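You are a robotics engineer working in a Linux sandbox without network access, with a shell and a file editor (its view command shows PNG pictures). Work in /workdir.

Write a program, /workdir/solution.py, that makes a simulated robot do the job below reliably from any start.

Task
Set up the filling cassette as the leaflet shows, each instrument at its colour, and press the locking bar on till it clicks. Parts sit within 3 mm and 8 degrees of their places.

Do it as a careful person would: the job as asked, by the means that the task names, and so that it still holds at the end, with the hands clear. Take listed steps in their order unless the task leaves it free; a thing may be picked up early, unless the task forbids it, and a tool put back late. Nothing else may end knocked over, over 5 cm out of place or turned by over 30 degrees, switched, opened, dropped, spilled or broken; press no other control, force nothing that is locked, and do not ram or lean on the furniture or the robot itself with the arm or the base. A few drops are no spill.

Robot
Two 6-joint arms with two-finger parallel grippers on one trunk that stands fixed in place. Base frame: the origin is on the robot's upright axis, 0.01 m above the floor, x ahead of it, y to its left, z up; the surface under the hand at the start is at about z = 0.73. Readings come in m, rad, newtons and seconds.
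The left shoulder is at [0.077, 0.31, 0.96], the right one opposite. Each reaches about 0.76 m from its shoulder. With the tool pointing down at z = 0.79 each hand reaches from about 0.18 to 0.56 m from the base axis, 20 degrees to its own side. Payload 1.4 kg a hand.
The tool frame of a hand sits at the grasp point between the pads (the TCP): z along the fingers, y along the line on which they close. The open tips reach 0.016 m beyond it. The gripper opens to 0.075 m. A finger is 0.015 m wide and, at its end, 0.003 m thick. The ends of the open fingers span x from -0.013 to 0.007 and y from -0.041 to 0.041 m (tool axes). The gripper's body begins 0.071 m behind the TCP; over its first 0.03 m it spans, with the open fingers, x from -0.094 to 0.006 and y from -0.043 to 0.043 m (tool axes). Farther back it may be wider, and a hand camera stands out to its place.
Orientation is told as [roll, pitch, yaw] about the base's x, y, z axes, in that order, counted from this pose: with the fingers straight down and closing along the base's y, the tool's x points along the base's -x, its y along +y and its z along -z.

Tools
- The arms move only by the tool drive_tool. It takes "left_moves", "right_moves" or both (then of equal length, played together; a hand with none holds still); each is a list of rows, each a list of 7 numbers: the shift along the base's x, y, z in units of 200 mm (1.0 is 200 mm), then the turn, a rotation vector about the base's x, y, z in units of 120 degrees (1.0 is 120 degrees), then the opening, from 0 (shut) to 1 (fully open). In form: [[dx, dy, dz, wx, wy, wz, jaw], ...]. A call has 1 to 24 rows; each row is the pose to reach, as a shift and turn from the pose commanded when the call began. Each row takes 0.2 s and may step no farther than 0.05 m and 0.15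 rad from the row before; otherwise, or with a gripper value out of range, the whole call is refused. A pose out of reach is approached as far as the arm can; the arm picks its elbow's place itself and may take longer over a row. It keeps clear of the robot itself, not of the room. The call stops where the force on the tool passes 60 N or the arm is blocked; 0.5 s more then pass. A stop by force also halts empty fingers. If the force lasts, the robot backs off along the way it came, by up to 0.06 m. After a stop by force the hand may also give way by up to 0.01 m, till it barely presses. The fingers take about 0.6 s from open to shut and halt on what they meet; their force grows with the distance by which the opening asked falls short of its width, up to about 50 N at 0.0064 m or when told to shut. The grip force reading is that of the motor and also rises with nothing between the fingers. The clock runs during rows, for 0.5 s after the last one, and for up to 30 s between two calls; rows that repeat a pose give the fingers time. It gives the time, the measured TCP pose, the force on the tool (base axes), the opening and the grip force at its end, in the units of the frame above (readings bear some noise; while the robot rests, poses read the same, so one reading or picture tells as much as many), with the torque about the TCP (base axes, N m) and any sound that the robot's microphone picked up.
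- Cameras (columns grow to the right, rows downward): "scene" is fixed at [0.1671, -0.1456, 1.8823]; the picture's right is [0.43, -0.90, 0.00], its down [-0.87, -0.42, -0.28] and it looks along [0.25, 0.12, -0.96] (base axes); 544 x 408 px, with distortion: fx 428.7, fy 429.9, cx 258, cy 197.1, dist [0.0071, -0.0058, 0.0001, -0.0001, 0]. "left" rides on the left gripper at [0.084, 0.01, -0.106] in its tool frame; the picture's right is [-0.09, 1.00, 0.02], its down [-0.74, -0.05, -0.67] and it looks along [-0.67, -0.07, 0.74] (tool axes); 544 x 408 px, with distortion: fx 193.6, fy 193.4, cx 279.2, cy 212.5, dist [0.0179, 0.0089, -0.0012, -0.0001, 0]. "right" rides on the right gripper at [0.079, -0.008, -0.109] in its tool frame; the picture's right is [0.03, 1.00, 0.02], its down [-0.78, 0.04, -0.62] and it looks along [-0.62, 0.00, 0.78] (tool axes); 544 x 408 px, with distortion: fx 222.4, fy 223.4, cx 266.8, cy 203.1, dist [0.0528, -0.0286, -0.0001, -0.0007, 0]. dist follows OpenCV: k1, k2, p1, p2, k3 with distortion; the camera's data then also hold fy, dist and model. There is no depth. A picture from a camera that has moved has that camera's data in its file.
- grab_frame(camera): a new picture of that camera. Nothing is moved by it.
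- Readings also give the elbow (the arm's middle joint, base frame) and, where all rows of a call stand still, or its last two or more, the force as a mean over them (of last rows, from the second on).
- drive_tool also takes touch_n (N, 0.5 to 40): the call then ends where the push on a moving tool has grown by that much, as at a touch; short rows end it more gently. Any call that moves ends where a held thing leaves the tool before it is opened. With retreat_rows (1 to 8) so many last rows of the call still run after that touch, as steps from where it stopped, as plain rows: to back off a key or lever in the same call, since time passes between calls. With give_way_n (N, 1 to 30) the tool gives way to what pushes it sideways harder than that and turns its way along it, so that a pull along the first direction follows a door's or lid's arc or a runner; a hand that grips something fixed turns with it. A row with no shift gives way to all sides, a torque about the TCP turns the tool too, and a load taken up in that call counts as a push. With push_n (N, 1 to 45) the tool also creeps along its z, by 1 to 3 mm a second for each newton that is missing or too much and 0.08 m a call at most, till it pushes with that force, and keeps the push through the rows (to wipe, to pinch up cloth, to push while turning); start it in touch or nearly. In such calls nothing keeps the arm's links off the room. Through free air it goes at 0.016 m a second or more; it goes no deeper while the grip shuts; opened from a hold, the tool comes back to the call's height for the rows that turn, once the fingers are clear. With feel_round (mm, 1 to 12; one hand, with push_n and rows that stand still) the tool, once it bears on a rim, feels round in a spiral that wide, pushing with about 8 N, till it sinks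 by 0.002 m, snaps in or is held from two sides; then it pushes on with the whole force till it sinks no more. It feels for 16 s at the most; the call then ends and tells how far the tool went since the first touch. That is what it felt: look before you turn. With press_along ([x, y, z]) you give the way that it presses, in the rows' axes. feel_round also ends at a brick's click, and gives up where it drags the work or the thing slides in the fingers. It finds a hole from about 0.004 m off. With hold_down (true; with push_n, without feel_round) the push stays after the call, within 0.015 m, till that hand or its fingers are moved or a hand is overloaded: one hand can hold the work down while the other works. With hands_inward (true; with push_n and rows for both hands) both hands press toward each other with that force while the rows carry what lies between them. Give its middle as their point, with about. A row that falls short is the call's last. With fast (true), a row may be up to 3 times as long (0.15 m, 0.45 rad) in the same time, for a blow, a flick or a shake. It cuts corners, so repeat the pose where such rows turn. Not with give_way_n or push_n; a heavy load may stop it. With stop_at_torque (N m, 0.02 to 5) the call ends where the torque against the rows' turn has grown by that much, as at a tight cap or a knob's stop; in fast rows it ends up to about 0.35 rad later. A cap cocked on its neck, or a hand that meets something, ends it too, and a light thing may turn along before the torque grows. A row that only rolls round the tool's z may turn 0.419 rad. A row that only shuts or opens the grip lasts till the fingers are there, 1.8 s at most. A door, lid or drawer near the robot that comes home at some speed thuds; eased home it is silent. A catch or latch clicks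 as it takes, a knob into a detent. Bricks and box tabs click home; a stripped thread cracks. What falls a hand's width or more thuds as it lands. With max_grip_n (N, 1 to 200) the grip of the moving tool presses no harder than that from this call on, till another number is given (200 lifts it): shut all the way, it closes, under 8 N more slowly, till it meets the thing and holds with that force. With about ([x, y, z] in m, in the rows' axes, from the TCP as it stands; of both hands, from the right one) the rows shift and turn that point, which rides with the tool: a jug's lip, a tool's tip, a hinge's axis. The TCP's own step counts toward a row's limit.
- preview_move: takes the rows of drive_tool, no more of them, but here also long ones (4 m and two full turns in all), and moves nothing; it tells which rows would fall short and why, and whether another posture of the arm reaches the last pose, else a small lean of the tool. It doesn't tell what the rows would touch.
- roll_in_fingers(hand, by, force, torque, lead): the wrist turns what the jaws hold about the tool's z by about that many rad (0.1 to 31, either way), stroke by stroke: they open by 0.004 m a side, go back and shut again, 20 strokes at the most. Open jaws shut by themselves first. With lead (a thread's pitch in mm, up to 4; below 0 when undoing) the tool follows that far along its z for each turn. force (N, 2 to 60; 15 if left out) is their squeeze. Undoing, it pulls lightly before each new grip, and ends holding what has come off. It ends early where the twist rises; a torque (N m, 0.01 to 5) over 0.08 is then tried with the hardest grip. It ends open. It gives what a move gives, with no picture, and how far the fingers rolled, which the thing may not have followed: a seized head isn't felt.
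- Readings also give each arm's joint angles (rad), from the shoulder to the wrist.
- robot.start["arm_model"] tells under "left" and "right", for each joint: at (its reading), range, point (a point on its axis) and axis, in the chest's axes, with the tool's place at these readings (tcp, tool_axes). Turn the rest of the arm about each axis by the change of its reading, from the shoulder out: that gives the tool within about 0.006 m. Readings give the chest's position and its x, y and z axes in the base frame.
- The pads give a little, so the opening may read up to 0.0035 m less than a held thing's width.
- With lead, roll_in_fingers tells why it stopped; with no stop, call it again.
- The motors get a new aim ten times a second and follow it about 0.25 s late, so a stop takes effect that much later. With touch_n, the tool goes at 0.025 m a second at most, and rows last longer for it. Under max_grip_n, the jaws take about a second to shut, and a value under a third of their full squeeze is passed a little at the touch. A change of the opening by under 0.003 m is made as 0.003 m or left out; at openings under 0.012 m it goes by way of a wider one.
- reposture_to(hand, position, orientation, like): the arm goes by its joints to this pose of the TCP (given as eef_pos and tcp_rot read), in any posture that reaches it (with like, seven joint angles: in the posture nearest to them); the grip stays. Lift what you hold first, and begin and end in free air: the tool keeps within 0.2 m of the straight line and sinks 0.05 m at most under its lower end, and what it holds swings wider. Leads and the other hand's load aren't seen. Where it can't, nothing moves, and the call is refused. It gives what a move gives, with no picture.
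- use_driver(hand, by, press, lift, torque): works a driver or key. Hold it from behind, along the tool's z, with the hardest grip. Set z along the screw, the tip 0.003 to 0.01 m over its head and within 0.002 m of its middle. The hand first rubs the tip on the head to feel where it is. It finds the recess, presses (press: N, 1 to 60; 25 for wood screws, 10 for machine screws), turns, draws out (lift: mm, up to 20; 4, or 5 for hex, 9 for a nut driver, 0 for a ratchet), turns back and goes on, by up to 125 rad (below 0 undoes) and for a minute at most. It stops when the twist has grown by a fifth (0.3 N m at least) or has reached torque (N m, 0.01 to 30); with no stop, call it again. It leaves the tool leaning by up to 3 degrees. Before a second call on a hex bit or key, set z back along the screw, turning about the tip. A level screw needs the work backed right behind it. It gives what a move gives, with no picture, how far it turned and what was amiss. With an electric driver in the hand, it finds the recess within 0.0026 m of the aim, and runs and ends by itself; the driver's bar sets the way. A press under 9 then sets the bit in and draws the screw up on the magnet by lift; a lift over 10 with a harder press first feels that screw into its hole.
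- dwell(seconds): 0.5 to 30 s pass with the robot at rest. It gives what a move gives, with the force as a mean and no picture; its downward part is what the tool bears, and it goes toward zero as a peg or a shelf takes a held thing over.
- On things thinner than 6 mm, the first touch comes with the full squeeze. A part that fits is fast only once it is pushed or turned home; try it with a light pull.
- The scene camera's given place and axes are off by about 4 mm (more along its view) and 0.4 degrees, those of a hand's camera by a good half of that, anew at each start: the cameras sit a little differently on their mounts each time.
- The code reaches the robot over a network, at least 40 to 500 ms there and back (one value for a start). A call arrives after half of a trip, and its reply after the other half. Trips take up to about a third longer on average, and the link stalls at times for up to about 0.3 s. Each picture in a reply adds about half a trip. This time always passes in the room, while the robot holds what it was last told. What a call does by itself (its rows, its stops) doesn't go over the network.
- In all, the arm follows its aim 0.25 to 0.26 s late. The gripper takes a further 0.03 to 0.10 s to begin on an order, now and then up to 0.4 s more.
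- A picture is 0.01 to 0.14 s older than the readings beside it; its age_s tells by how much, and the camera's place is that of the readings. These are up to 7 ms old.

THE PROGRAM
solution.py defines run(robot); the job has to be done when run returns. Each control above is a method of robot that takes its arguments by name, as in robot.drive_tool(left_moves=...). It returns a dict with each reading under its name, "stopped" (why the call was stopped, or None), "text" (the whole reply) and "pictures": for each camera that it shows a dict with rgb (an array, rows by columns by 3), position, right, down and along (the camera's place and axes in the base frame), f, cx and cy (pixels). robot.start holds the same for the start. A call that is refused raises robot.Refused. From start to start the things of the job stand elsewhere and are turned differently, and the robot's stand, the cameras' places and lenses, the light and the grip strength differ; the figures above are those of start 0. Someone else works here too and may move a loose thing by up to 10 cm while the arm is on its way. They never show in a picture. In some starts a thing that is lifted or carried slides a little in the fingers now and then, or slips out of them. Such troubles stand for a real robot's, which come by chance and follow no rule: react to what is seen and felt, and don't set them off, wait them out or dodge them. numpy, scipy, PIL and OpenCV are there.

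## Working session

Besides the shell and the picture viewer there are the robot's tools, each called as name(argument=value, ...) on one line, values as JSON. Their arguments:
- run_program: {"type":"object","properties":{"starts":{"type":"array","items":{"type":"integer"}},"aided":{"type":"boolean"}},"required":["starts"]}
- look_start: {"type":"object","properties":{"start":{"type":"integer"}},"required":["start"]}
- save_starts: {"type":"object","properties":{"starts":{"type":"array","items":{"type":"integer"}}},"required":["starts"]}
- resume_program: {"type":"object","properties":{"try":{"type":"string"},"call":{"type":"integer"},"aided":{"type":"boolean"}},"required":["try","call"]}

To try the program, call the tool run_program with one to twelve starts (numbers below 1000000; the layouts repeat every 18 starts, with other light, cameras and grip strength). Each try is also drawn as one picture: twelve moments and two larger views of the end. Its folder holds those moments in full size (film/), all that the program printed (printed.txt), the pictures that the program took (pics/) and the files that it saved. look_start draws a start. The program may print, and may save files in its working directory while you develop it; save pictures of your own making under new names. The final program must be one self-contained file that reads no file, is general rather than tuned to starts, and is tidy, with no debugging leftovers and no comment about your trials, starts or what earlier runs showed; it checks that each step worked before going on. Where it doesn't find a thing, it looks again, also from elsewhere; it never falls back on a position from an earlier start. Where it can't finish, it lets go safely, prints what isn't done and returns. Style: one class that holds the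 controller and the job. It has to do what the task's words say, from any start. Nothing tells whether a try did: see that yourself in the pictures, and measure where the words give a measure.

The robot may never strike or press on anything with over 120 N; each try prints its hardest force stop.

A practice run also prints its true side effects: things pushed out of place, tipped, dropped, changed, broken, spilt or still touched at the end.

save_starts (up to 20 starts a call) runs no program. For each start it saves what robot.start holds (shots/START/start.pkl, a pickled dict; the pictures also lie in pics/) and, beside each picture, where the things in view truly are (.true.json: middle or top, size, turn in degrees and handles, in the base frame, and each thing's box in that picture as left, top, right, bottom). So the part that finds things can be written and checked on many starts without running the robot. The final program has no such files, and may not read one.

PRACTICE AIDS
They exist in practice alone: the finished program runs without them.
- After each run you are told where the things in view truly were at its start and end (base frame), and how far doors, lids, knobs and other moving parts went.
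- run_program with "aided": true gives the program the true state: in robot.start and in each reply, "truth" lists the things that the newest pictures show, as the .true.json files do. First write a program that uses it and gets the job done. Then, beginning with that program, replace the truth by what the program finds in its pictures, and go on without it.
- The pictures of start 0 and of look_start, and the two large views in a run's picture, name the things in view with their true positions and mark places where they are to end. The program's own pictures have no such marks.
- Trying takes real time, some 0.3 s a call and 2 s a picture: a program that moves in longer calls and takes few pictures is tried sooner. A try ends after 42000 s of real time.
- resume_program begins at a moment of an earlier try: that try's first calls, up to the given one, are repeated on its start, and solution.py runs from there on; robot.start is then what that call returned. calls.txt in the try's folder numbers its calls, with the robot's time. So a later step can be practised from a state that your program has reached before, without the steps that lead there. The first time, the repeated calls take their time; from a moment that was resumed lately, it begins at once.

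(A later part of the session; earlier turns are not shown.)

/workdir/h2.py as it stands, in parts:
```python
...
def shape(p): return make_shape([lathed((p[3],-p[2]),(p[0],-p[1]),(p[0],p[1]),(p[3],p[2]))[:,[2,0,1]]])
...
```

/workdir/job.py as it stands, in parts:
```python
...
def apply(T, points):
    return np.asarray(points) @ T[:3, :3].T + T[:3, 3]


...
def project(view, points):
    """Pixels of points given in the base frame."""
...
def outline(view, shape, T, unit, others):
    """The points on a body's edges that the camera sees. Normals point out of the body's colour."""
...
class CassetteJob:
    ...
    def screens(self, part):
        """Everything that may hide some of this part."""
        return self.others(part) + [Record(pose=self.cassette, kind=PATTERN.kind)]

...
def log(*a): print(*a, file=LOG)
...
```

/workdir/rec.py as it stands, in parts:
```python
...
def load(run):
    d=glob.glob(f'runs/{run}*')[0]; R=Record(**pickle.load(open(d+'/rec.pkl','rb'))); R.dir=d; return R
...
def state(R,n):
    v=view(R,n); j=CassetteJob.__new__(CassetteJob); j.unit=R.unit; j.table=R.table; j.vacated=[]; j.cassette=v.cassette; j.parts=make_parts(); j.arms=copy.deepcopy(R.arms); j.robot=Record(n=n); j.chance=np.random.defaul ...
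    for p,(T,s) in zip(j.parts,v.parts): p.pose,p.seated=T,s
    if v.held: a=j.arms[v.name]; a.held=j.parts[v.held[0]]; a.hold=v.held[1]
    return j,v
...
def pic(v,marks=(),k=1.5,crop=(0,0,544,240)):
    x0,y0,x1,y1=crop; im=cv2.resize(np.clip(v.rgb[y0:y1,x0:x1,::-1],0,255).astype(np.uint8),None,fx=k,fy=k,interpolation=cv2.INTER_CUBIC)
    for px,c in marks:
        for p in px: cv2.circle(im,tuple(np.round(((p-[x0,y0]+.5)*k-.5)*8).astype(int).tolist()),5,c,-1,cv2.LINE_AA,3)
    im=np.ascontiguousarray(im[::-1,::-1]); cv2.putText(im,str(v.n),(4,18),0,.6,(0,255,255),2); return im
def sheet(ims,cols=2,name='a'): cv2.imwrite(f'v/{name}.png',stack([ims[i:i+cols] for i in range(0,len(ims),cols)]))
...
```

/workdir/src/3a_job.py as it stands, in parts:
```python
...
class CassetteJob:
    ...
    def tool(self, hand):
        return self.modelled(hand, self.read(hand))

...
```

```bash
            self.vacated.append((part.kind, self.at_rest(part, part.last) if part.kind is HANDLE
                                 else self.upright(part, part.last)))

    def sight_held(self, view, slide):
        """Measures how the part sits in the fingers, which it may have slid in by about this much."""
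        arm = self.arms[view.name]
        part, guess = arm.held, view.tool @ arm.hold @ arm.squash
        spread = [slide, 0.3 * min(slide, 0.002), slide, 0.01, 25 * slide, 0.01]
        fit = fit_part(view, part, guess, view.tool @ pose(PAD), spread, self.unit, self.screens(part))
        log_fit(view, part, guess, fit)  #dev
        if convincing(part, fit):
            part.pose = fit.pose @ inv(arm.squash)
            arm.hold = inv(view.tool) @ part.pose
        return convincing(part, fit)

    # ------------------------------------------------------------ setting down

    def carry(self, hand, goal, height):
        """Lifts the held part just clear of everything and takes it to this height over a goal."""
        arm = self.arms[hand]
        part, here, there = arm.held, self.tool(hand), goal @ inv(arm.hold)
        top = max(solid[:, 2].max() for solid in self.obstacles(part)) + 0.012
        load = np.vstack(self.solids(part, arm.hold) + gripper_hulls(self.gap(hand)))
        up, down = (max(top - apply(T, load)[:, 2].min(), 0.014, least) for T, least in ((here, 0), (there, height)))
        self.move(hand, raised(here, 0.012), step=0.006)
        self.move(hand, raised(here, up), raised(there, down), raised(there, height), step=0.025)

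    def measure(self, move, slide=0.0005):
        """Sees the held part and the cassette in one picture; gives the pose that the part is to end in."""
        part = self.arms[move.hand].held
        if self.gap(move.hand) < 0.5 * move.width:
            raise RuntimeError(f"the {part.name} has slipped out")
        view = self.look(move.hand)
        if not (self.sight_held(view, slide) or self.sight_held(view, 0.004) or self.sight_held(view, 0.009)):
            raise RuntimeError(f"the {part.name} is not seen in the fingers")
        if slide > MM:
            self.sight_held(view, MM)
        if move.guided:
            self.sight_cassette(view)
            move.goal = self.cassette @ move.relative
        if len(part.turns) > 2 and move.goal[2, 2] > 0.999:
            spin = inv(move.goal) @ part.pose
            move.goal = move.goal @ pose(R=rot(UP * np.arctan2(spin[1, 0], spin[0, 0])))
        log('   error', view.n, untwist(inv(move.goal) @ part.pose) * 1e3)  #dev

    def align(self, move, aside, tolerance):
        """Steers the held part till it hangs at this offset from its goal."""
        arm = self.arms[move.hand]
        for count in range(5):
            sideways, vertical = self.offset(arm.held, arm.held.pose, pose(aside) @ move.goal)
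            if sideways < tolerance * (1 + 0.15 * count) and vertical < 0.0018:
                return
            target = pose(aside) @ move.goal @ inv(arm.hold)
            if joints(move.hand, target)[1] < 0:
                raise RuntimeError(f"the {arm.held.name} has turned too far in the fingers")
            self.settle(move.hand, target, 0.6 * tolerance)
            self.measure(move)

    def put(self, part, move):
        """Carries the part to its goal and lowers it; where it meets an edge, lifts it and tries a little aside."""
        hand, entry = move.hand, part.kind.entry * self.unit
        self.carry(hand, move.goal, entry + 0.016)
        self.measure(move, 0.003)
        for aside in (0, 0, 1.2 * MM, -1.2 * MM, 0):
            self.align(move, UP * (entry + 0.003) + aside * self.tool(hand)[:3, 0], part.kind.aim * MM)
            error = difference(move.goal @ inv(self.arms[hand].hold), self.tool(hand))
            self.shift(hand, error * [0.5, 0.5, 1, 0.5, 0.5, 0.5])
            self.measure(move, MM)
            sideways, vertical = self.offset(part, part.pose, move.goal)
            log('   down %.1f %.1f' % (sideways * 1e3, vertical * 1e3), self.reply[hand + '_contact_force'])  #dev
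            if vertical < entry - 0.0028 or self.clicked:
                break
            self.shift(hand, np.r_[0, 0, entry + 0.004, 0, 0, 0])
            self.measure(move, MM)
        else:
            raise RuntimeError(f"the {part.name} does not go in")
        if part.kind is BAR and move.final:
            self.press(hand)
        elif part.kind is HANDLE and move.final:
            self.centre(move)
        elif vertical > 0.0015:
            self.shift(hand, np.r_[0, 0, MM - vertical, 0, 0, 0])

    def centre(self, move):
        """Slides an instrument along its notches till it lies midway."""
        part = self.arms[move.hand].held
        for count in range(4):
            along, _, high = (inv(move.goal) @ part.pose)[:3, 3]
            if abs(along) < 0.0008 + 0.0002 * count and high < 0.002:
                return
            self.shift(move.hand, np.r_[-0.7 * along * move.goal[:3, 0] + 0.7 * (0.0007 - high) * UP, 0, 0, 0])
            self.measure(move)

    def press(self, hand):
        """Pushes down, harder each time, till the click is heard; then takes the push off."""
        start = self.tool(hand)
        for force in (8, 18, 30, 45):
            if not self.clicked:
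                self.drive(hand, [self.arms[hand].command] * 8, push_n=force, press_along=[0, 0, -1])
                log('   pressed', force, self.reply['text'][-200:].replace('\n', '|'), self.reply[hand + '_contact_force'], difference(self.tool(hand), start) * 1e3)  #dev
                self.look(hand)  #dev
        self.drive(hand, [self.arms[hand].command] * 2)  #dev
        log('   after', self.reply[hand + '_contact_force'], difference(self.tool(hand), start) * 1e3)  #dev

    def let_go(self, hand):
        """Opens the fingers a little and lifts the hand clear."""
        arm = self.arms[hand]
        arm.held = None
        if arm.jaw == 0:
            self.set_jaw(hand, self.gap(hand) + 2 * PLAY + MM)
        if self.tool(hand)[2, 3] < self.table + 0.07:
            self.shift(hand, np.r_[0, 0, 0.015, 0, 0, 0])
            self.move(hand, raised(self.tool(hand), 0.04))
            log('   clear', difference(self.read(hand), arm.command) * 1e3)  #dev

    def back_out(self, hand):
        """After a setback: a part that is still held goes back where it came from, one that is not is lost."""
        arm, part = self.arms[hand], self.arms[hand].held
        with suppress(RuntimeError):
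            if part and self.gap(hand) > 0.004 and not self.clicked:
                self.carry(hand, part.last, 0.008)
                self.shift(hand, np.r_[0, 0, -0.008, 0, 0, 0], touch_n=8)
        if part and self.gap(hand) <= 0.004:
            part.last, part.pose = part.pose, None
        for _ in range(2):
            with suppress(RuntimeError):
                return self.let_go(hand)

    # ------------------------------------------------------------ the steps

    def install(self, part):
        """Brings a part to its seat, in as many moves as it takes, and sees that it sits there."""
        setbacks = 0
        for _ in range(9):
            try:
                if self.astray:
                    self.regain_cassette()
                if part.pose is None:
                    self.search(part)
                move = self.approach(part, 0.4 * setbacks)
                if move:
                    self.clicked = False
                    self.pick(part, move)
                    self.put(part, move)
                    self.let_go(move.hand)
                if move and move.final:
                    self.set_jaw(move.hand, JAW)
                    view = self.look(move.hand)
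                    self.sight_cassette(view)
                    if not self.judge(view, part):
                        self.locate(view, part, 0.003)
            except RuntimeError as error:
                log('SETBACK', self.robot.n, error)  #dev
                part.trouble, setbacks = str(error), setbacks + 1
                for hand in HANDS:
                    self.back_out(hand)
            if part.seated or (part.kind is BAR and self.clicked):
                return

    def review(self):
        """Looks over the whole cassette: is each part still in its seat?"""
        spots = np.array([-76, 28, 110])
        for x in spots:
            aim = apply(self.cassette, np.array([x, 0, 15]) * self.unit)
            view = self.look_at(aim, 0.2) or self.look_at(aim, 0.26)
            self.sight_cassette(view)
            for part in self.parts:
                if part.seated and x == spots[abs(spots - part.place[0]).argmin()]:
                    self.judge(view, part)

    def run(self):
        self.calibrate()
        for part in self.parts:
            if part.pose is None:
                self.search(part)
        for _ in range(3):
            for part in self.parts[:-1]:
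                if not part.seated:
                    self.install(part)
            self.review()
            if all(part.seated for part in self.parts[:-1]):
                break
        self.install(self.parts[-1])
        for hand in HANDS:
            self.park(hand)
E
python3 - <<'E'
s=open('src/1a_geo.py').read()
s=s.replace("from types import","from contextlib import suppress\nfrom types import")
open('src/1a_geo.py','w').write(s)
s=open('src/3a_job.py').read()
s=s.replace("        self.clicked = False\n","        self.astray = False\n        self.clicked = False\n")
open('src/3a_job.py','w').write(s)
s=open('src/3b_job.py').read()
s=s.replace("if part.kind in (RAIL, BAR) else","if part.kind is RAIL or part.kind is BAR else")
open('src/3b_job.py','w').write(s)

s=open('src/1b_shapes.py').read()
a=s.index("def make_kind"); b=s.index("COLOURS = ")
s=s[:a]+'''def make_kind(shape, grips, ends, entry, aim, leeway=2.5, turns=(0, 180), faces=(), extra=()):
    """What parts of one form have in common.

    grips: middle, direction of the jaws, width, how far the tips reach below the middle, and cost.
    ends: the points that have to meet the seat. entry: the height at which they meet its guides.
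    aim: how closely they are steered there. leeway: how far off its place the seated part may be.
    turns: the angles about z that leave the part as it is. faces: the other ways in which it may lie.
    """
    return Record(shape=shape, grips=grips, ends=np.array(ends), entry=entry, aim=aim, leeway=leeway,
                  turns=[turn("z", angle) for angle in turns], rests=[np.eye(4)] + [turn(*face) for face in faces],
                  solids=shape.pieces + list(extra))


def round_kind(shape, height, width):
    grips = [((0, 0, height), (np.cos(a), np.sin(a), 0), width, reach, cost)
             for a in np.radians(np.arange(0, 180, 15)) for reach, cost in ((8, 0), (3, 0.6))]
    return make_kind(shape, grips, ends=[(0, 0, 0), (0, 0, 10)], entry=7, aim=0.6, turns=range(0, 360, 15),
                     faces=[("x", 90), ("x", 180)])


ALONG, ACROSS = np.eye(3)[:2]
RAIL = make_kind(
    rail_shape(), ends=[(-80, 0, 0), (80, 0, 0)], entry=7, aim=1.2, faces=[("x", 90), ("x", 180)],
    grips=[((0, 0, 14), ALONG, 15, 4.5, 0), ((0, 0, 19), ALONG, 15, 4.5, 2)]
    + [((x, 0, 11), ACROSS, 12, 7, 0.3 + abs(x) / 20) for x in (-26, 0, 26)])
BAR = make_kind(
    make_shape([box((-117, 117), (-8, 8), (0, 8.7)), box((-19.6, 19.6), (-5.8, 5.8), (9.8, 19))],
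               rim(4, 8.7, -1, -109) + rim(4, 8.7, -1, 109)),
    ends=[(-109, 0, 0), (109, 0, 0)], entry=9.5, aim=0.9, faces=[("x", 90)],
    grips=[((0, 0, 14), ALONG, 40, 4.5, 0), ((0, 0, 19), ALONG, 40, 6, 2), ((0, 0, 14), ACROSS, 12, 4.5, 0.6)])
HANDLE = make_kind(
    handle_shape(), ends=[(-40, 0, 0), (40, 0, 0)], entry=8, aim=1.5, leeway=2.1,
    extra=[box((-84, 84), (-6, 6), (-1, 1))],
    grips=[((x, 0, 0), (0, np.cos(a), np.sin(a)), 10, reach, abs(x) / 20 + 4 * abs(a) + (8 - reach) / 4)
           for x in (-20, -13, 0, 13, 20) for a in np.arange(-2, 3) * np.pi / 16 for reach in (8, 4.3)])
CUP = round_kind(make_shape([lathed((15, 0.3), (15, 27.6))], rim(12, 27.6, -1)), 18, 30)
HOLDER = round_kind(make_shape([lathed((12, 0.3), (12, 33.9))], rim(6.9, 34.4, -1) + rim(8.95, 34, 1)), 21, 24)
STAND = make_kind(
    make_shape([box((-11.7, 11.7), (-21.6, 21.6), (0.3, 24.5))]), ends=[(0, -22, 0), (0, 22, 0)], entry=7, aim=0.7,
    faces=[("y", 90), ("x", 90)], extra=[box((-8, 8), (-16, 16), (24, 38))],
    grips=[((0, 0, 17), axis, width, reach, cost + (8 - reach) / 8)
           for axis, width, cost in ((ALONG, 24, 0.2), (ACROSS, 44, 0)) for reach in (8, 3)])

RACK_RIBS = [box((34 * side, 46 * side), (-45, 45), (0, 5)) for side in (-1, 1)]
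'''+s[b:]
s=s.replace("seated=False)","seated=False, trouble=None)")
open('src/1b_shapes.py','w').write(s)

s=open('src/2c_plan.py').read()
a=s.index("                costs.append(cost + (("); b=s.index("def reach_cost")
s=s[:a]+'''                costs.append(cost)
    tools, widths, costs = np.reshape(tools, (-1, 4, 4)), np.array(widths), np.array(costs)
    for width in set(widths) if len(kind.shape.planes) > 1 else ():
        fingers = gripper_points(width + 2 * PLAY)
        points = placed(tools[widths == width], fingers[fingers[:, 2] > -0.015]) / unit
        depth = -(points @ kind.shape.planes[0][:, :3].T + kind.shape.planes[0][:, 3]).max(-1).min(-1)
        costs[widths == width] += np.where(depth > -0.3, np.inf, 0)
    return tools, widths, costs


def placed(tools, points):
    return points @ tools[:, :3, :3].transpose(0, 2, 1) + tools[:, None, :3, 3]


def lean_cost(tools):
    """Least for a tool that points about down, where its camera sees best."""
    pitch = np.degrees(np.arctan2(-tools[..., 2, 0], -tools[..., 2, 2]))
    return np.where((pitch > -36) & (pitch < 48), ((pitch - 5) / 35) ** 2 + np.maximum(pitch - 30, 0) / 8, np.inf)


'''+s[b:]
s=s.replace("np.array(widths), np.array(costs)","np.array(widths), np.array(costs, float)")
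s=s.replace("points = local @ tools[chosen, :3, :3].transpose(0, 2, 1) + tools[chosen, None, :3, 3]","points = placed(tools[chosen], local)")
open('src/2c_plan.py','w').write(s)
for f in ('dev/full.py','rec.py','p1.py'):
    s=open(f).read()
    s=s.replace("berths=j.berths","vacated=[T for _, T in j.vacated]").replace("j.berths=list(R.berths)","j.vacated=[]").replace("        if p.kind is HANDLE and p.pose is not None: j.berths.append(p.pose)\n","")
    s=s.replace("if m.cost>2.5 else '')+' '; p.pose=m.goal","if m.cost>2.5 else '')+' '\n            if k==0: j.vacated.append((p.kind,p.pose))\n            p.pose=m.goal")
    open(f,'w').write(s)
E
./build.sh full; time python3 p1.py
```

```text
0: rai:r-1>8,p5 rai:r3>8,p5 red:r6>98,p30[8] r-82>8,p15[3] ora:r6>8,p30,r22[4] yel:r6>8,p25 gre:l6>8,p30,r-22[4] blu:l6>8,p25,r-22 pur:r6>8,p30 whi:l6>8,p25,r-11 bla:l6>8,p25 pel:r-24>38,p35[3] lin:r-18>83,p20 bur:r10>98,p20 loc:r9>8,p15  2s
1: rai:r7>4,p20 rai:r11>4,p5 red:l11>4,p20 ora:l11>4,p5 yel:l11>4,p5 gre:l11>4,p5 blu:l11>4,p5 pur:l11>4,p10 whi:l11>4,p15 bla:l11>4,p25 pel:r-15>49,p5 lin:r-6>64,p5 bur:r-26>94,p10 loc:r5>4,p15  1s
2: rai:r18>10,p25 rai:r26>10,p10 red:l-13>10,p25[3] ora:l-13>10,p5 yel:l-13>10,p5 gre:l-13>10,p5 blu:l-13>10,p10 pur:l-13>10,p15 whi:l-13>10,p20 bla:l-13>10,p25[3] pel:r-9>70,p20 lin:r8>85,p10 bur:r32>100,p20 loc:r21>10,p15  1s
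3: rai:r6>-1,p5 rai:r11>-1,p5 red:l6>-1,p20 ora:l6>-1,p5 yel:l6>-1,p10 gre:l6>-1,p15 blu:l6>-1,p20 pur:r6>-1,p20 whi:l6>-1,p20,r-11 bla:r6>-1,p30 pel:r-29>44,p5 lin:r-26>59,p5 bur:r-95>89,p5 loc:r2>-1,p5  1s
4: rai:r16>-4,p25 rai:r14>-4,p10 red:l-8>-4,p25[3] ora:l-8>-4,p15 yel:l-8>-4,p20 gre:l-8>-4,p25 blu:l-8>-4,p25 pur:l-8>-4,p30 whi:l-8>-4,p25,r-11 bla:l-8>-4,p30,r-11[4] pel:r-3>41,p35[3] lin:r-1>56,p25 bur:r37>86,p20 loc:r19>-4,p20  1s
5: rai:r5>3,p15 rai:r10>3,p5 red:l1>3,p20 ora:l1>3,p5 yel:l1>3,p5 gre:l1>3,p5 blu:l1>3,p5 pur:l1>3,p5 whi:l1>3,p10 bla:l1>3,p15,r-11 pel:r-14>48,p10 lin:r3>63,p5 bur:r-58>93,p5 loc:r2>3,p10  1s
6: rai:r10>7,p30 rai:r8>7,p15 red:l-2>7,p25 ora:l-2>7,p15 yel:l-2>7,p20 gre:l-2>7,p25 blu:l-2>7,p30 pur:l-2>7,p25,r-11 whi:l-2>7,p30,r-11 bla:l-2>7,p25,r-22[4] pel:r-17>52,p25 lin:r1>67,p20 bur:r61>7,p25 loc:r13>7,p25  1s
7: rai:r1>3,p5 rai:r-3>3,p5 red:l5>3,p25 ora:l5>3,p5 yel:l5>3,p5 gre:l5>3,p5 blu:l5>3,p5 pur:l5>3,p5 whi:l5>3,p5 bla:l5>3,p15,r-11 pel:r-9>63,p5 lin:r9>63,p5 bur:r-64>93,p5 loc:r-4>3,p5  1s
8: rai:r-4>6,p10 rai:r-8>6,p5 red:l11>6,p20 ora:l11>6,p5 yel:l11>6,p10 gre:l11>6,p15 blu:l11>6,p20 pur:l11>6,p15,r-11 whi:l11>6,p20,r-11 bla:l11>6,p10,r-22[3] pel:r-26>51,p10 lin:r-7>66,p5 bur:r-64>96,p5 loc:r-6>6,p5  1s
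9: rai:r-0>-5,p15 rai:r-3>-5,p5 red:l3>-5,p25 ora:l3>-5,p25 yel:l3>-5,p30 gre:l3>-5,p25,r-11 blu:l3>-5,p30,r-11 pur:r3>-5,p25,r11 whi:l3>-5,p30,r-22[4] bla:l3>-5,p30,r-22[6] pel:r-16>55,p15 lin:r-17>55,p25 bur:r99>-95,p-15 loc:r-5>-5,p10  1s
10: rai:r-10>65,p10 rai:r-7>65,p25 red:l3>-115,p10,r11[6] r65>65,p15,r-11[3] ora:l3>-115,p5,r11[4] r65>65,p30 yel:r3>65,p35,r11[5] gre:l3>-115,p20,r22 blu:l3>-115,p10,r22 pur:l3>-115,p20,r11 whi:l3>-115,p5,r11 bla:l3>-115,p25 pel:r-29>20,p20 lin:r-15>5,p15 bur:r49>-25,p15 loc:r-3>65,p15  4s
11: rai:r2>88,p5 rai:r-0>88,p10 red:l14>-92,p30[6] r88>88,p15,r-11[3] ora:l14>-92,p30,r22[5] yel:r14>88,p30 gre:l14>-92,p25,r22 blu:l14>-92,p30,r11 pur:l14>-92,p25,r11 whi:l14>-92,p30 bla:l14>-92,p25 pel:r-22>43,p20 lin:r-14>28,p20 bur:r89>-2,p-5 loc:r-1>88,p10  3s
12: rai:r-81>11,p15 rai:r-6>101,p10 red:l-5>-79,p20[6] r101>-79,p0[4] ora:l-5>-79,p20 yel:l-5>-79,p20 gre:l-5>-79,p25 blu:l-5>-79,p30 pur:l-5>-79,p25,r11 whi:l-5>-79,p30,r11 bla:l-5>-79,p30,r22[5] pel:r-25>26,p35[3] lin:r-4>26,p40[5] bur:r-54>11,p45[7] loc:r-3>101,p20  3s
13: rai:r-9>-6,p5 rai:r3>-6,p5 red:l1>-6,p25 ora:l1>-6,p25 yel:r1>-6,p20 gre:l1>-6,p25,r-11 blu:l1>-6,p30,r-11 pur:r1>-6,p25 whi:l1>-6,p30,r-22[4] bla:r1>-6,p30,r11[4] pel:r-35>39,p15 lin:r-18>54,p10 bur:r-88>84,p5 loc:r7>-6,p5  1s
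14: rai:r-12>6,p5 rai:r-13>6,p5 red:l8>6,p20 ora:l8>6,p10 yel:l8>6,p15 gre:l8>6,p20 blu:l8>6,p15,r-11 pur:r8>6,p25 whi:r8>6,p25,r11 bla:l8>6,p25,r-22[4] pel:r-22>51,p10 lin:r-22>66,p10 bur:r-79>96,p5 loc:r-10>6,p5  1s
15: rai:r-4>-8,p5 rai:r-0>-8,p5 red:l-6>-8,p20 ora:l-6>-8,p20 yel:l-6>-8,p20 gre:l-6>-8,p25 blu:l-6>-8,p30 pur:r-6>-8,p20,r11 whi:l-6>-8,p30,r-11 bla:r-6>-8,p30,r11[4] pel:r-20>52,p10 lin:r-22>52,p10 bur:r-65>82,p5 loc:r-11>-8,p5  1s
16: rai:r1>2,p5 rai:r3>2,p5 red:l-1>2,p20 ora:l-1>2,p5 yel:l-1>2,p5 gre:l-1>2,p10 blu:l-1>2,p15 pur:r-1>2,p20 whi:l-1>2,p15,r-11 bla:l-1>2,p10,r-22[3] pel:r-30>47,p5 lin:r-13>62,p5 bur:r-88>92,p5 loc:r4>2,p5  1s
17: rai:r12>5,p10 rai:r3>5,p5 red:l-5>5,p10 ora:l-5>5,p15 yel:l-5>5,p20 gre:l-5>5,p30 blu:l-5>5,p25,r-11 pur:l-5>5,p30,r-11 whi:r-5>5,p25,r11 bla:l-5>5,p30,r-22[5] pel:r-16>50,p20 lin:r-5>65,p15 bur:r87>-85,p0 loc:r6>5,p5  1s
real	0m28.044s
user	0m26.752s
sys	0m1.439s
```

run_program(starts=[5,9,10], aided=true)

```text
start 5: the program ran to its end; ended at 1354 s after 822 calls; force stops 0; side effects: none; picture: runs/011_start5/film.png
truly, at the start (base frame, m): filling cassette middle [0.414, 0.006, 0.761], turned -87.0 degrees; silicone rail middle [0.347, -0.31, 0.759], turned 95.0 degrees; silicone rail middle [0.393, -0.318, 0.759], turned -80.0 degrees; red mirror middle [0.45, 0.264, 0.765], turned -89.0 degrees; orange explorer middle [0.448, 0.354, 0.765], turned -89.0 degrees; yellow pocket probe middle [0.452, 0.204, 0.765], turned -89.0 degrees; green excavator middle [0.447, 0.413, 0.765], turned -89.0 degrees; blue plugger middle [0.451, 0.234, 0.765], turned -89.0 degrees; purple burnisher middle [0.449, 0.324, 0.765], turned -89.0 degrees; white liner applicator middle [0.448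, 0.383, 0.765], turned -89.0 degrees; black composite paddle middle [0.45, 0.293, 0.765], turned -89.0 degrees; red bur stand middle [0.512, -0.244, 0.769], turned -58.0 degrees; liner cup middle [0.516, -0.322, 0.763], turned 93.0 degrees; pellet holder middle [0.534, -0.368, 0.767], turned 61.0 degrees; locking bar middle [0.465, -0.305, 0.757], turned 92.0 degrees; grey drying tray middle [0.449, 0.308, 0.756], turned -89.0 degrees
truly, at the end (base frame, m): filling cassette middle [0.414, 0.006, 0.761], turned -87.0 degrees; silicone rail middle [0.371, 0.029, 0.759], turned 93.0 degrees; silicone rail middle [0.454, 0.032, 0.759], turned -87.0 degrees; red mirror middle [0.408, 0.124, 0.764], turned -88.0 degrees; orange explorer middle [0.411, 0.098, 0.764], turned -88.0 degrees; yellow pocket probe middle [0.412, 0.071, 0.764], turned -87.0 degrees; green excavator middle [0.413, 0.043, 0.764], turned -88.0 degrees; blue plugger middle [0.414, 0.017, 0.764], turned -87.0 degrees; purple burnisher middle [0.416, -0.01, 0.764], turned -88.0 degrees; white liner applicator middle [0.418, -0.037, 0.764], turned -88.0 degrees; black composite paddle middle [0.417, -0.064, 0.764], turned -87.0 degrees; red bur stand middle [0.477, -0.117, 0.765], turned 93.0 degrees; liner cup middle [0.416, -0.115, 0.764], turned 155.0 degrees; pellet holder middle [0.533, -0.365, 0.761], turned -22.0 degrees; locking bar middle [0.465, -0.305, 0.757], turned 92.0 degrees; grey drying tray middle [0.449, 0.308, 0.756], turned -89.0 degrees
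real 1533 s, 822 calls, 260 pictures, not seated: ['yellow instrument', 'white instrument', 'pellet holder', 'bur stand', 'locking bar']

start 9: the program ran to its end; ended at 1689 s after 1086 calls; force stops 0; side effects: none; picture: runs/011_start9/film.png
truly, at the start (base frame, m): filling cassette middle [0.494, -0.132, 0.753], turned -95.0 degrees; silicone rail middle [0.435, -0.427, 0.752], turned 90.0 degrees; silicone rail middle [0.49, -0.421, 0.752], turned 87.0 degrees; red mirror middle [0.498, 0.126, 0.756], turned -87.0 degrees; orange explorer middle [0.492, 0.266, 0.756], turned -87.0 degrees; yellow pocket probe middle [0.502, 0.07, 0.756], turned -87.0 degrees; green excavator middle [0.495, 0.21, 0.756], turned -87.0 degrees; blue plugger middle [0.496, 0.182, 0.756], turned -87.0 degrees; purple burnisher middle [0.5, 0.098, 0.756], turned -87.0 degrees; white liner applicator middle [0.493, 0.237, 0.756], turned -87.0 degrees; black composite paddle middle [0.498, 0.153, 0.756], turned -87.0 degrees; red bur stand middle [0.594, -0.361, 0.761], turned 99.0 degrees; liner cup middle [0.596, -0.449, 0.756], turned 13.0 degrees; pellet holder middle [0.57, -0.399, 0.759], turned 164.0 degrees; locking bar middle [0.523, -0.413, 0.752], turned -95.0 degrees; cream fittings tray middle [0.516, -0.423, 0.742], turned -93.0 degrees
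truly, at the end (base frame, m): filling cassette middle [0.492, -0.134, 0.753], turned -96.0 degrees; silicone rail middle [0.455, -0.106, 0.752], turned 84.0 degrees; silicone rail middle [0.533, -0.114, 0.752], turned 84.0 degrees; red mirror middle [0.503, -0.023, 0.756], turned -96.0 degrees; orange explorer middle [0.5, -0.048, 0.756], turned -96.0 degrees; yellow pocket probe middle [0.497, -0.073, 0.756], turned -96.0 degrees; green excavator middle [0.497, -0.098, 0.756], turned -96.0 degrees; blue plugger middle [0.493, -0.122, 0.756], turned -96.0 degrees; purple burnisher middle [0.489, -0.147, 0.756], turned -96.0 degrees; white liner applicator middle [0.488, -0.172, 0.756], turned -96.0 degrees; black composite paddle middle [0.484, -0.197, 0.756], turned -96.0 degrees; red bur stand middle [0.533, -0.252, 0.76], turned -96.0 degrees; liner cup middle [0.597, -0.446, 0.756], turned 12.0 degrees; pellet holder middle [0.422, -0.241, 0.759], turned -126.0 degrees; locking bar middle [0.494, -0.111, 0.772], turned -96.0 degrees; cream fittings tray middle [0.517, -0.423, 0.742], turned -93.0 degrees
real 1843 s, 1086 calls, 320 pictures, not seated: ['liner cup']

start 10: the program ran to its end; ended at 1884 s after 1173 calls; force stops 0; side effects: none; picture: runs/011_start10/film.png
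truly, at the start (base frame, m): filling cassette middle [0.506, -0.07, 0.756], turned 155.0 degrees; silicone rail middle [0.428, -0.379, 0.754], turned 80.0 degrees; silicone rail middle [0.468, -0.395, 0.754], turned 83.0 degrees; red mirror middle [0.517, 0.193, 0.759], turned -87.0 degrees; orange explorer middle [0.512, 0.28, 0.759], turned -87.0 degrees; yellow pocket probe middle [0.521, 0.135, 0.759], turned -87.0 degrees; green excavator middle [0.509, 0.338, 0.759], turned -87.0 degrees; blue plugger middle [0.514, 0.251, 0.759], turned -87.0 degrees; purple burnisher middle [0.52, 0.164, 0.759], turned -87.0 degrees; white liner applicator middle [0.511, 0.308, 0.759], turned -87.0 degrees; black composite paddle middle [0.516, 0.221, 0.759], turned -87.0 degrees; red bur stand middle [0.571, -0.355, 0.763], turned -131.0 degrees; liner cup middle [0.569, -0.42, 0.758], turned 60.0 degrees; pellet holder middle [0.563, -0.521, 0.762], turned 31.0 degrees; locking bar middle [0.511, -0.407, 0.754], turned 87.0 degrees; cream fittings tray middle [0.495, -0.406, 0.744], turned -93.0 degrees
truly, at the end (base frame, m): filling cassette middle [0.509, -0.068, 0.756], turned 153.0 degrees; silicone rail middle [0.548, -0.042, 0.754], turned 153.0 degrees; silicone rail middle [0.512, -0.114, 0.754], turned 153.0 degrees; red mirror middle [0.612, -0.118, 0.759], turned 153.0 degrees; orange explorer middle [0.588, -0.106, 0.759], turned 154.0 degrees; yellow pocket probe middle [0.565, -0.095, 0.759], turned -27.0 degrees; green excavator middle [0.542, -0.084, 0.759], turned 153.0 degrees; blue plugger middle [0.519, -0.072, 0.759], turned -27.0 degrees; purple burnisher middle [0.496, -0.06, 0.759], turned -27.0 degrees; white liner applicator middle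 [0.472, -0.049, 0.759], turned 153.0 degrees; black composite paddle middle [0.45, -0.037, 0.759], turned 153.0 degrees; red bur stand middle [0.38, -0.064, 0.763], turned 153.0 degrees; liner cup middle [0.406, -0.012, 0.758], turned 130.0 degrees; pellet holder middle [0.577, -0.528, 0.756], turned -3.0 degrees; locking bar middle [0.53, -0.078, 0.775], turned 153.0 degrees; cream fittings tray middle [0.498, -0.413, 0.744], turned -93.0 degrees
real 2275 s, 1173 calls, 322 pictures, not seated: ['pellet holder']
```

```bash
cd /workdir && cat > brief.py <<'E'
import sys,re,glob
for d in sorted(glob.glob('runs/'+sys.argv[1]+'*')):
    print('==',d); out=''
    for l in open(d+'/log.txt'):
        w=l.replace('[',' ').replace(']',' ').split()
        if not w: continue
        if w[0]=='PLAN': out+=f"\n{w[1]} {w[2][:3]}{'' if l.count('[')==1 else '*'} "
        elif w[0]=='error': out+='.'
        elif w[0]=='down': out+=f"d{w[1]}/{w[2]} "
        elif w[0]=='JUDGE':
            ok='True' in w; k=w.index(str(ok)); out+=(f"{w[2][:3]}{'+' if ok else '-NO'}({','.join(w[k+1:k+3]+w[-1:]*(not ok))}) " if not ok or len(sys.argv)>2 else '+')
        elif w[0]=='SETBACK': out+='!'+' '.join(w[1:2]+w[3:])[:60]+' '
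        elif w[0]=='search': out+='S'
        elif w[0]=='SOUND': out+=f'<{w[1]} {" ".join(w[3:])}>'
        elif w[0]=='pressed': out+='P'+w[1]+' '
        elif w[0]=='Traceback': out+='CRASH'
    L=out.split('\n'); print(' | '.join(x.strip() for x in L))
E
python3 brief.py 011 v
```

```text
== runs/011_start10
SSS | 41 rai ....d0.7/4.8 ..d0.2/5.0 ....d0.8/4.6 .....d1.3/2.6 rai+(0.6,-0.3) !103 grip brings the rail to its place S | 105 rai ....d0.9/2.7 rai+(0.4,-0.5) | 131 red* ...d0.2/2.2 | 155 red ....d1.0/4.0 .red+(-1.2,0.4) | 183 ora* ...d0.7/2.1 | 205 ora ....d1.1/1.2 ora-NO(1.9,-0.9,0.64) | 238 ora ora-NO(2.1,-0.8,0.64) .....d1.4/3.4 ..ora+(0.1,0.1) | 276 yel ...!300 cassette is not where it was | 308 yel ..!329 cassette is not where it was | 337 yel ...d1.1/0.1 yel+(-0.4,-1.) | 359 gre ...d1.6/6.3 ...d1.9/6.8 ...d0.8/5.2 .gre+(0.4,0.8) | 404 blu .....d0.7/4.8 .blu+(-0.4,0.6) | 438 pur ....d1.3/2.0 pur+(-0.5,-0.6) | 463 whi ...d0.7/2.3 .whi+(2.,0.4) | 487 bla ...d0.5/0.9 bla+(-1.2,0.6) | 508 pel ......d3.8/10.8 .......d1.0/10.8 .......d2.2/10.3 .......d2.7/10.4 .......d3.7/10.1 .!705 pellet holder does not go in | 712 pel .....d2.0/10.3 ..d3.6/10.2 .......d1.5/10.3 .......d2.0/10.1 .....d0.6/9.9 .!837 pellet holder does not go in | 844 pel !848 pellet holder has moved | 850 pel !866 pellet holder is not in the fingers | 869 pel !871 pellet holder is not where it was S!873 grip brings the pellet holder to its place S!875 grip brings the pellet holder to its place SSSS!877 grip brings the pellet holder to its place SSSS!879 grip brings the pellet holder to its place | 879 lin !883 liner cup is not where it was S | 887 lin !891 liner cup is not where it was S | 895 lin !899 liner cup is not where it was S | 903 lin !907 liner cup is not where it was S | 911 lin !915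 liner cup is not where it was S | 919 lin ..!946 liner cup is not seen in the fingers | 953 lin !957 liner cup has moved | 959 lin !974 fingers did not get round the liner cup | 976 lin !988 fingers did not get round the liner cup | 990 bur ....d1.9/2.5 bur+(0.,0.1) rai+(-0.2,0.2) rai+(-0.2,-0.4) red+(-0.6,0.6) ora+(-0.6,0.4) yel+(-1.5,-0.2) gre+(0.2,0.5) blu+(-1.1,0.6) pur+(-1.4,-0.4) whi-NO(2.3,0.9,0.74) bla+(-0.7,0.6) bur+(-0.,-0.) | 1027 whi whi-NO(2.3,0.7,0.78) ...d1.1/1.3 .whi+(0.4,-0.8) | 1052 pel !1054 grip brings the pellet holder to its place SSS!1056 grip brings the pellet holder to its place SSS!1058 grip brings the pellet holder to its place SSSS!1060 grip brings the pellet holder to its place SSSS!1062 grip brings the pellet holder to its place SSSS!1064 grip brings the pellet holder to its place SSS!1066 grip brings the pellet holder to its place SSSS!1068 grip brings the pellet holder to its place SSSS!1070 grip brings the pellet holder to its place | 1070 lin | 1072 lin .....d0.8/2.1 lin+(0.,-0.2) rai+(0.3,0.2) rai+(0.4,-0.3) red+(-0.7,0.2) ora+(-0.3,-0.3) yel+(-1.5,-0.5) gre+(0.2,0.1) blu+(-0.9,0.) pur+(-1.3,-0.8) whi+(0.4,-0.7) bla+(-0.7,0.) lin+(0.2,-0.1) bur+(-0.,0.1) SSS!1120 grip brings the pellet holder to its place SSS!1122 grip brings the pellet holder to its place SSSS!1124 grip brings the pellet holder to its place SSS!1126 grip brings the pellet holder to its place SSS!1128 grip brings the pellet holder to its place SSSS!1130 grip brings the pellet holder to its place SSS!1132 grip brings the pellet holder to its place SSS!1134 grip brings the pellet holder to its place SSSS!1136 grip brings the pellet holder to its place rai+(0.2,0.2) rai+(0.4,-0.3) red+(-0.9,0.3) ora+(-0.6,0.1) yel+(-1.5,-0.5) gre+(0.2,0.1) blu+(-0.8,0.1) pur+(-1.2,-0.7) whi+(0.4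,-0.6) bla+(-0.7,0.1) lin+(0.2,-0.1) bur+(-0.,0.1) | 1142 loc ...d0.3/4.2 P8 <1165 snap>P18 loc+(0.1,-0.4)
== runs/011_start5
SSSSSS | 47 rai .....d1.0/3.6 rai+(0.,-0.3) | 85 rai ...d0.9/3.2 rai+(0.5,0.1) | 109 red ...d2.3/2.3 ...red+(1.1,0.2) | 139 ora ...d0.6/1.7 ora+(0.8,0.4) | 161 yel ....d0.7/1.8 yel+(1.5,0.2) | 184 gre ...d0.9/2.2 gre+(0.7,-0.8) | 204 blu ...d0.4/1.8 blu+(0.8,0.2) | 226 pur ...d1.4/4.7 ...pur+(1.3,-0.8) | 255 whi ...d1.1/3.0 .whi+(1.7,0.3) | 281 bla ...d0.8/3.7 ..bla+(-0.5,-0.3) | 308 pel* | 311 pel* !323 fingers did not get round the pellet holder | 325 pel* | 327 pel* !340 fingers did not get round the pellet holder | 342 pel* !344 pellet holder is not where it was SSS | 350 pel* !352 pellet holder is not where it was SSS!358 grip brings the pellet holder to its place S!360 grip brings the pellet holder to its place S!362 grip brings the pellet holder to its place S!364 grip brings the pellet holder to its place S!366 grip brings the pellet holder to its place | 366 lin ...d0.6/0.7 lin+(0.4,-0.5) | 391 bur* ...d2.4/5.1 ...d2.1/4.6 ..d1.4/5.1 ...d0.4/4.7 .....d2.6/4.1 | 450 bur ....d1.0/6.0 ..d0.6/6.3 .......d0.5/6.2 .......d1.5/6.5 ....d0.7/6.8 .!555 bur stand does not go in | 562 bur ....d0.4/5.6 ..d0.7/5.8 .......d0.4/5.7 ....d0.3/5.2 ....d1.2/5.2 .!650 bur stand does not go in | 657 bur ....d0.8/4.6 ...d1.4/4.3 bur+(-2.1,0.4) rai+(0.1,0.1) rai+(-0.1,0.1) red-NO(2.2,0.4,0.51) ora+(1.4,0.6) yel-NO(2.1,0.2,0.71) gre+(1.3,-0.5) blu+(1.1,0.3) pur+(1.8,-0.5) whi+(1.9,0.1) bla+(-0.4,-0.4) lin+(0.4,-0.8) bur+(-0.2,2.1) | 707 red red+(1.7,0.4) | 710 yel yel+(2.1,0.3) S | 715 pel* !717 pellet holder is not where it was SS!719 grip brings the pellet holder to its place SSS!721 grip brings the pellet holder to its place SSSS!724 grip brings the pellet holder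 to its place SSSS!726 grip brings the pellet holder to its place SSSS!728 grip brings the pellet holder to its place SSS | 730 pel* !734 pellet holder is not where it was SSS!736 grip brings the pellet holder to its place SSSS | 738 pel !742 pellet holder has moved rai+(0.1,0.1) rai+(-0.1,0.1) red-NO(2.3,0.3,0.54) ora+(1.5,0.6) yel+(2.,0.2) gre+(1.1,-0.5) blu+(1.,0.3) pur+(1.6,-0.5) whi+(1.9,0.) bla+(-0.5,-0.4) lin+(0.3,-0.9) bur-NO(2.1,2.3,0.49) | 751 red red-NO(2.1,0.3,0.55) ...d0.7/1.4 red+(0.6,-1.) !774 grip brings the pellet holder to its place SS!777 grip brings the pellet holder to its place SSS!780 grip brings the pellet holder to its place SS!783 grip brings the pellet holder to its place SSS!786 grip brings the pellet holder to its place SSS!789 grip brings the pellet holder to its place SSS!791 grip brings the pellet holder to its place SS!793 grip brings the pellet holder to its place SSSS!795 grip brings the pellet holder to its place | 795 bur bur+(-2.4,0.6) rai+(0.8,0.1) rai+(0.1,0.1) red+(0.7,-0.8) ora+(1.6,0.1) yel-NO(2.2,-0.2,0.74) gre+(1.5,-0.8) blu+(1.4,-0.1) pur+(1.8,-0.9) whi-NO(2.1,-0.4,0.77) bla+(-0.4,-0.7) lin+(0.3,-0.9) bur-NO(1.9,2.3,0.52) !805 grip brings the locking bar to its place S!807 grip brings the locking bar to its place S!809 grip brings the locking bar to its place S!811 grip brings the locking bar to its place S!813 grip brings the locking bar to its place S!815 grip brings the locking bar to its place S!817 grip brings the locking bar to its place S!819 grip brings the locking bar to its place S!821 grip brings the locking bar to its place
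== runs/011_start9
SSSS | 44 rai ...d0.5/1.7 rai+(-0.3,-0.5) | 70 rai ....d0.4/2.3 rai+(0.2,-0.3) | 101 red ...d0.8/0.2 red-NO(-3.8,0.3,0.43) | 123 red | 125 red ...d0.8/0.3 red+(-0.1,0.5) | 146 ora ...d0.8/2.3 .ora+(-1.,0.5) | 169 yel ...d1.3/0.3 .yel+(-1.8,0.5) | 193 gre .......d1.3/2.5 ..gre-NO(-0.,0.4,0.25) | 233 gre ....d0.9/3.6 .gre+(1.1,-0.3) | 264 blu ...d0.4/2.4 blu-NO(-2.7,-0.6,0.35) | 288 blu blu-NO(-2.2,-0.6,0.48) ...d0.8/0.8 blu+(-0.,0.2) | 312 pur ....d0.9/2.6 ..pur+(-1.6,0.3) | 340 whi ......d0.8/0.2 whi+(-0.2,0.2) | 373 bla .!392 black instrument is not seen in the fingers | 398 bla | 402 bla !406 black instrument has moved | 408 bla !412 black instrument has moved | 414 bla !425 fingers did not get round the black instrument | 427 bla .!445 cassette is not where it was | 454 bla .!471 cassette is not where it was | 480 bla .!497 cassette is not where it was | 506 bla* ...d1.4/3.6 | 530 bla ...d0.9/1.2 bla+(-1.1,0.5) | 553 pel ....d1.8/10.8 .......d2.3/12.4 .......d5.0/13.5 .......d10.3/5.0 .......d11.3/5.6 .!737 pellet holder does not go in | 743 pel | 745 pel ....d0.6/1.1 pel+(1.2,-0.6) | 778 lin* !782 liner cup is not where it was S | 786 lin !790 liner cup is not where it was S | 794 lin !798 liner cup is not where it was S | 802 lin !806 liner cup is not where it was S | 810 lin !814 liner cup is not where it was S | 818 lin !820 liner cup is not where it was S | 822 lin !826 liner cup is not where it was S | 830 lin !832 liner cup is not where it was S | 834 lin !838 liner cup is not where it was | 840 bur .......d0.8/1.2 bur+(1.2,-0.1) rai+(-0.2,0.4) rai+(-0.3,-0.5) red+(0.7,-0.1) ora+(-0.7,0.2) yel+(-1.2,-0.) gre+(1.,0.2) blu+(0.1,0.6) pur+(-1.1,0.8) whi+(0.6,0.7) bla+(-0.8,0.6) pel+(0.8,-0.5) bur+(0.5,0.5) S | 889 lin !893 liner cup is not where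 it was S | 897 lin !901 liner cup is not where it was S | 905 lin !919 liner cup is not seen in the fingers | 925 lin !929 liner cup is not where it was S | 933 lin !937 liner cup is not where it was S | 941 lin !945 liner cup is not where it was S | 949 lin !953 liner cup is not where it was S | 957 lin !961 liner cup is not where it was S | 965 lin !969 liner cup is not where it was rai+(-0.2,0.3) rai+(-0.3,-0.4) red+(1.1,-0.1) ora+(-0.6,0.2) yel+(-1.3,-0.1) gre+(0.9,0.3) blu+(0.2,0.7) pur+(-0.9,0.8) whi+(0.6,0.7) bla+(-0.8,0.6) pel+(0.8,-0.5) bur+(0.7,0.6) S | 979 lin !983 liner cup is not where it was S | 987 lin !991 liner cup is not where it was S | 995 lin !999 liner cup is not where it was S | 1003 lin !1007 liner cup is not where it was S | 1011 lin !1015 liner cup is not where it was S | 1019 lin !1023 liner cup is not where it was S | 1027 lin !1031 liner cup is not where it was S | 1035 lin !1039 liner cup is not where it was S | 1043 lin !1047 liner cup is not where it was rai+(-0.2,0.3) rai+(-0.3,-0.4) red+(0.8,-0.1) ora+(-0.7,0.2) yel+(-1.3,-0.1) gre+(1.,0.3) blu+(0.5,0.6) pur+(-1.,0.8) whi+(0.6,0.7) bla+(-0.8,0.5) pel+(0.8,-0.5) bur+(0.5,0.5) | 1055 loc ...d0.5/1.4 P8 P18 P30 <1078 snap>P45 loc+(0.1,-0.1)
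```

```bash
cd /workdir && cat >> dev/base.py <<'E'
E
cat > show.py <<'E'
# show.py  run:n:partindex ...   crops around the believed pose after picture n
from rec import *
cache={}; ims=[]
K=float(os.environ.get('K',3)); W=int(os.environ.get('W',45)); H=int(os.environ.get('H',W))
for a in sys.argv[1:]:
    r,ns,i=a.split(':'); R=cache.get(r) or load(r); cache[r]=R; i=int(i)
    for n in ns.split(','):
        n=min(R.shots,key=lambda m:abs(m-int(n))); j,v=state(R,n); nxt=R.shots[min([m for m in R.shots if m>n] or [n])]; p=j.parts[i]
        T=v.tool@nxt.held[1] if nxt.held and nxt.held[0]==i else nxt.parts[i][0]; c=(0,255,0)
        if T is None or (v.held and not nxt.held): T=p.pose; c=(0,0,255)
        e=outline(v,p.kind.shape,T,R.unit,j.screens(p)); x,y=project(v,apply(T,p.kind.shape.corners.mean(0)*R.unit)).astype(int)
        x=np.clip(x,W,544-W); y=np.clip(y,H,408-H); ims.append(pic(v,[(e.pixels,c)],K,(x-W,y-H,x+W,y+H)))
sheet(ims,max(1,int(1400/(2*W*K))))
E
python3 show.py 011_start10:510,512,522,530,545:10 011_start10:881,883:11 011_start9:780,782,786:11 011_start9:555,557,566,575,600:10 011_start5:310,313,315:10 011_start5:393,470:12
```

```text
(no output)
```

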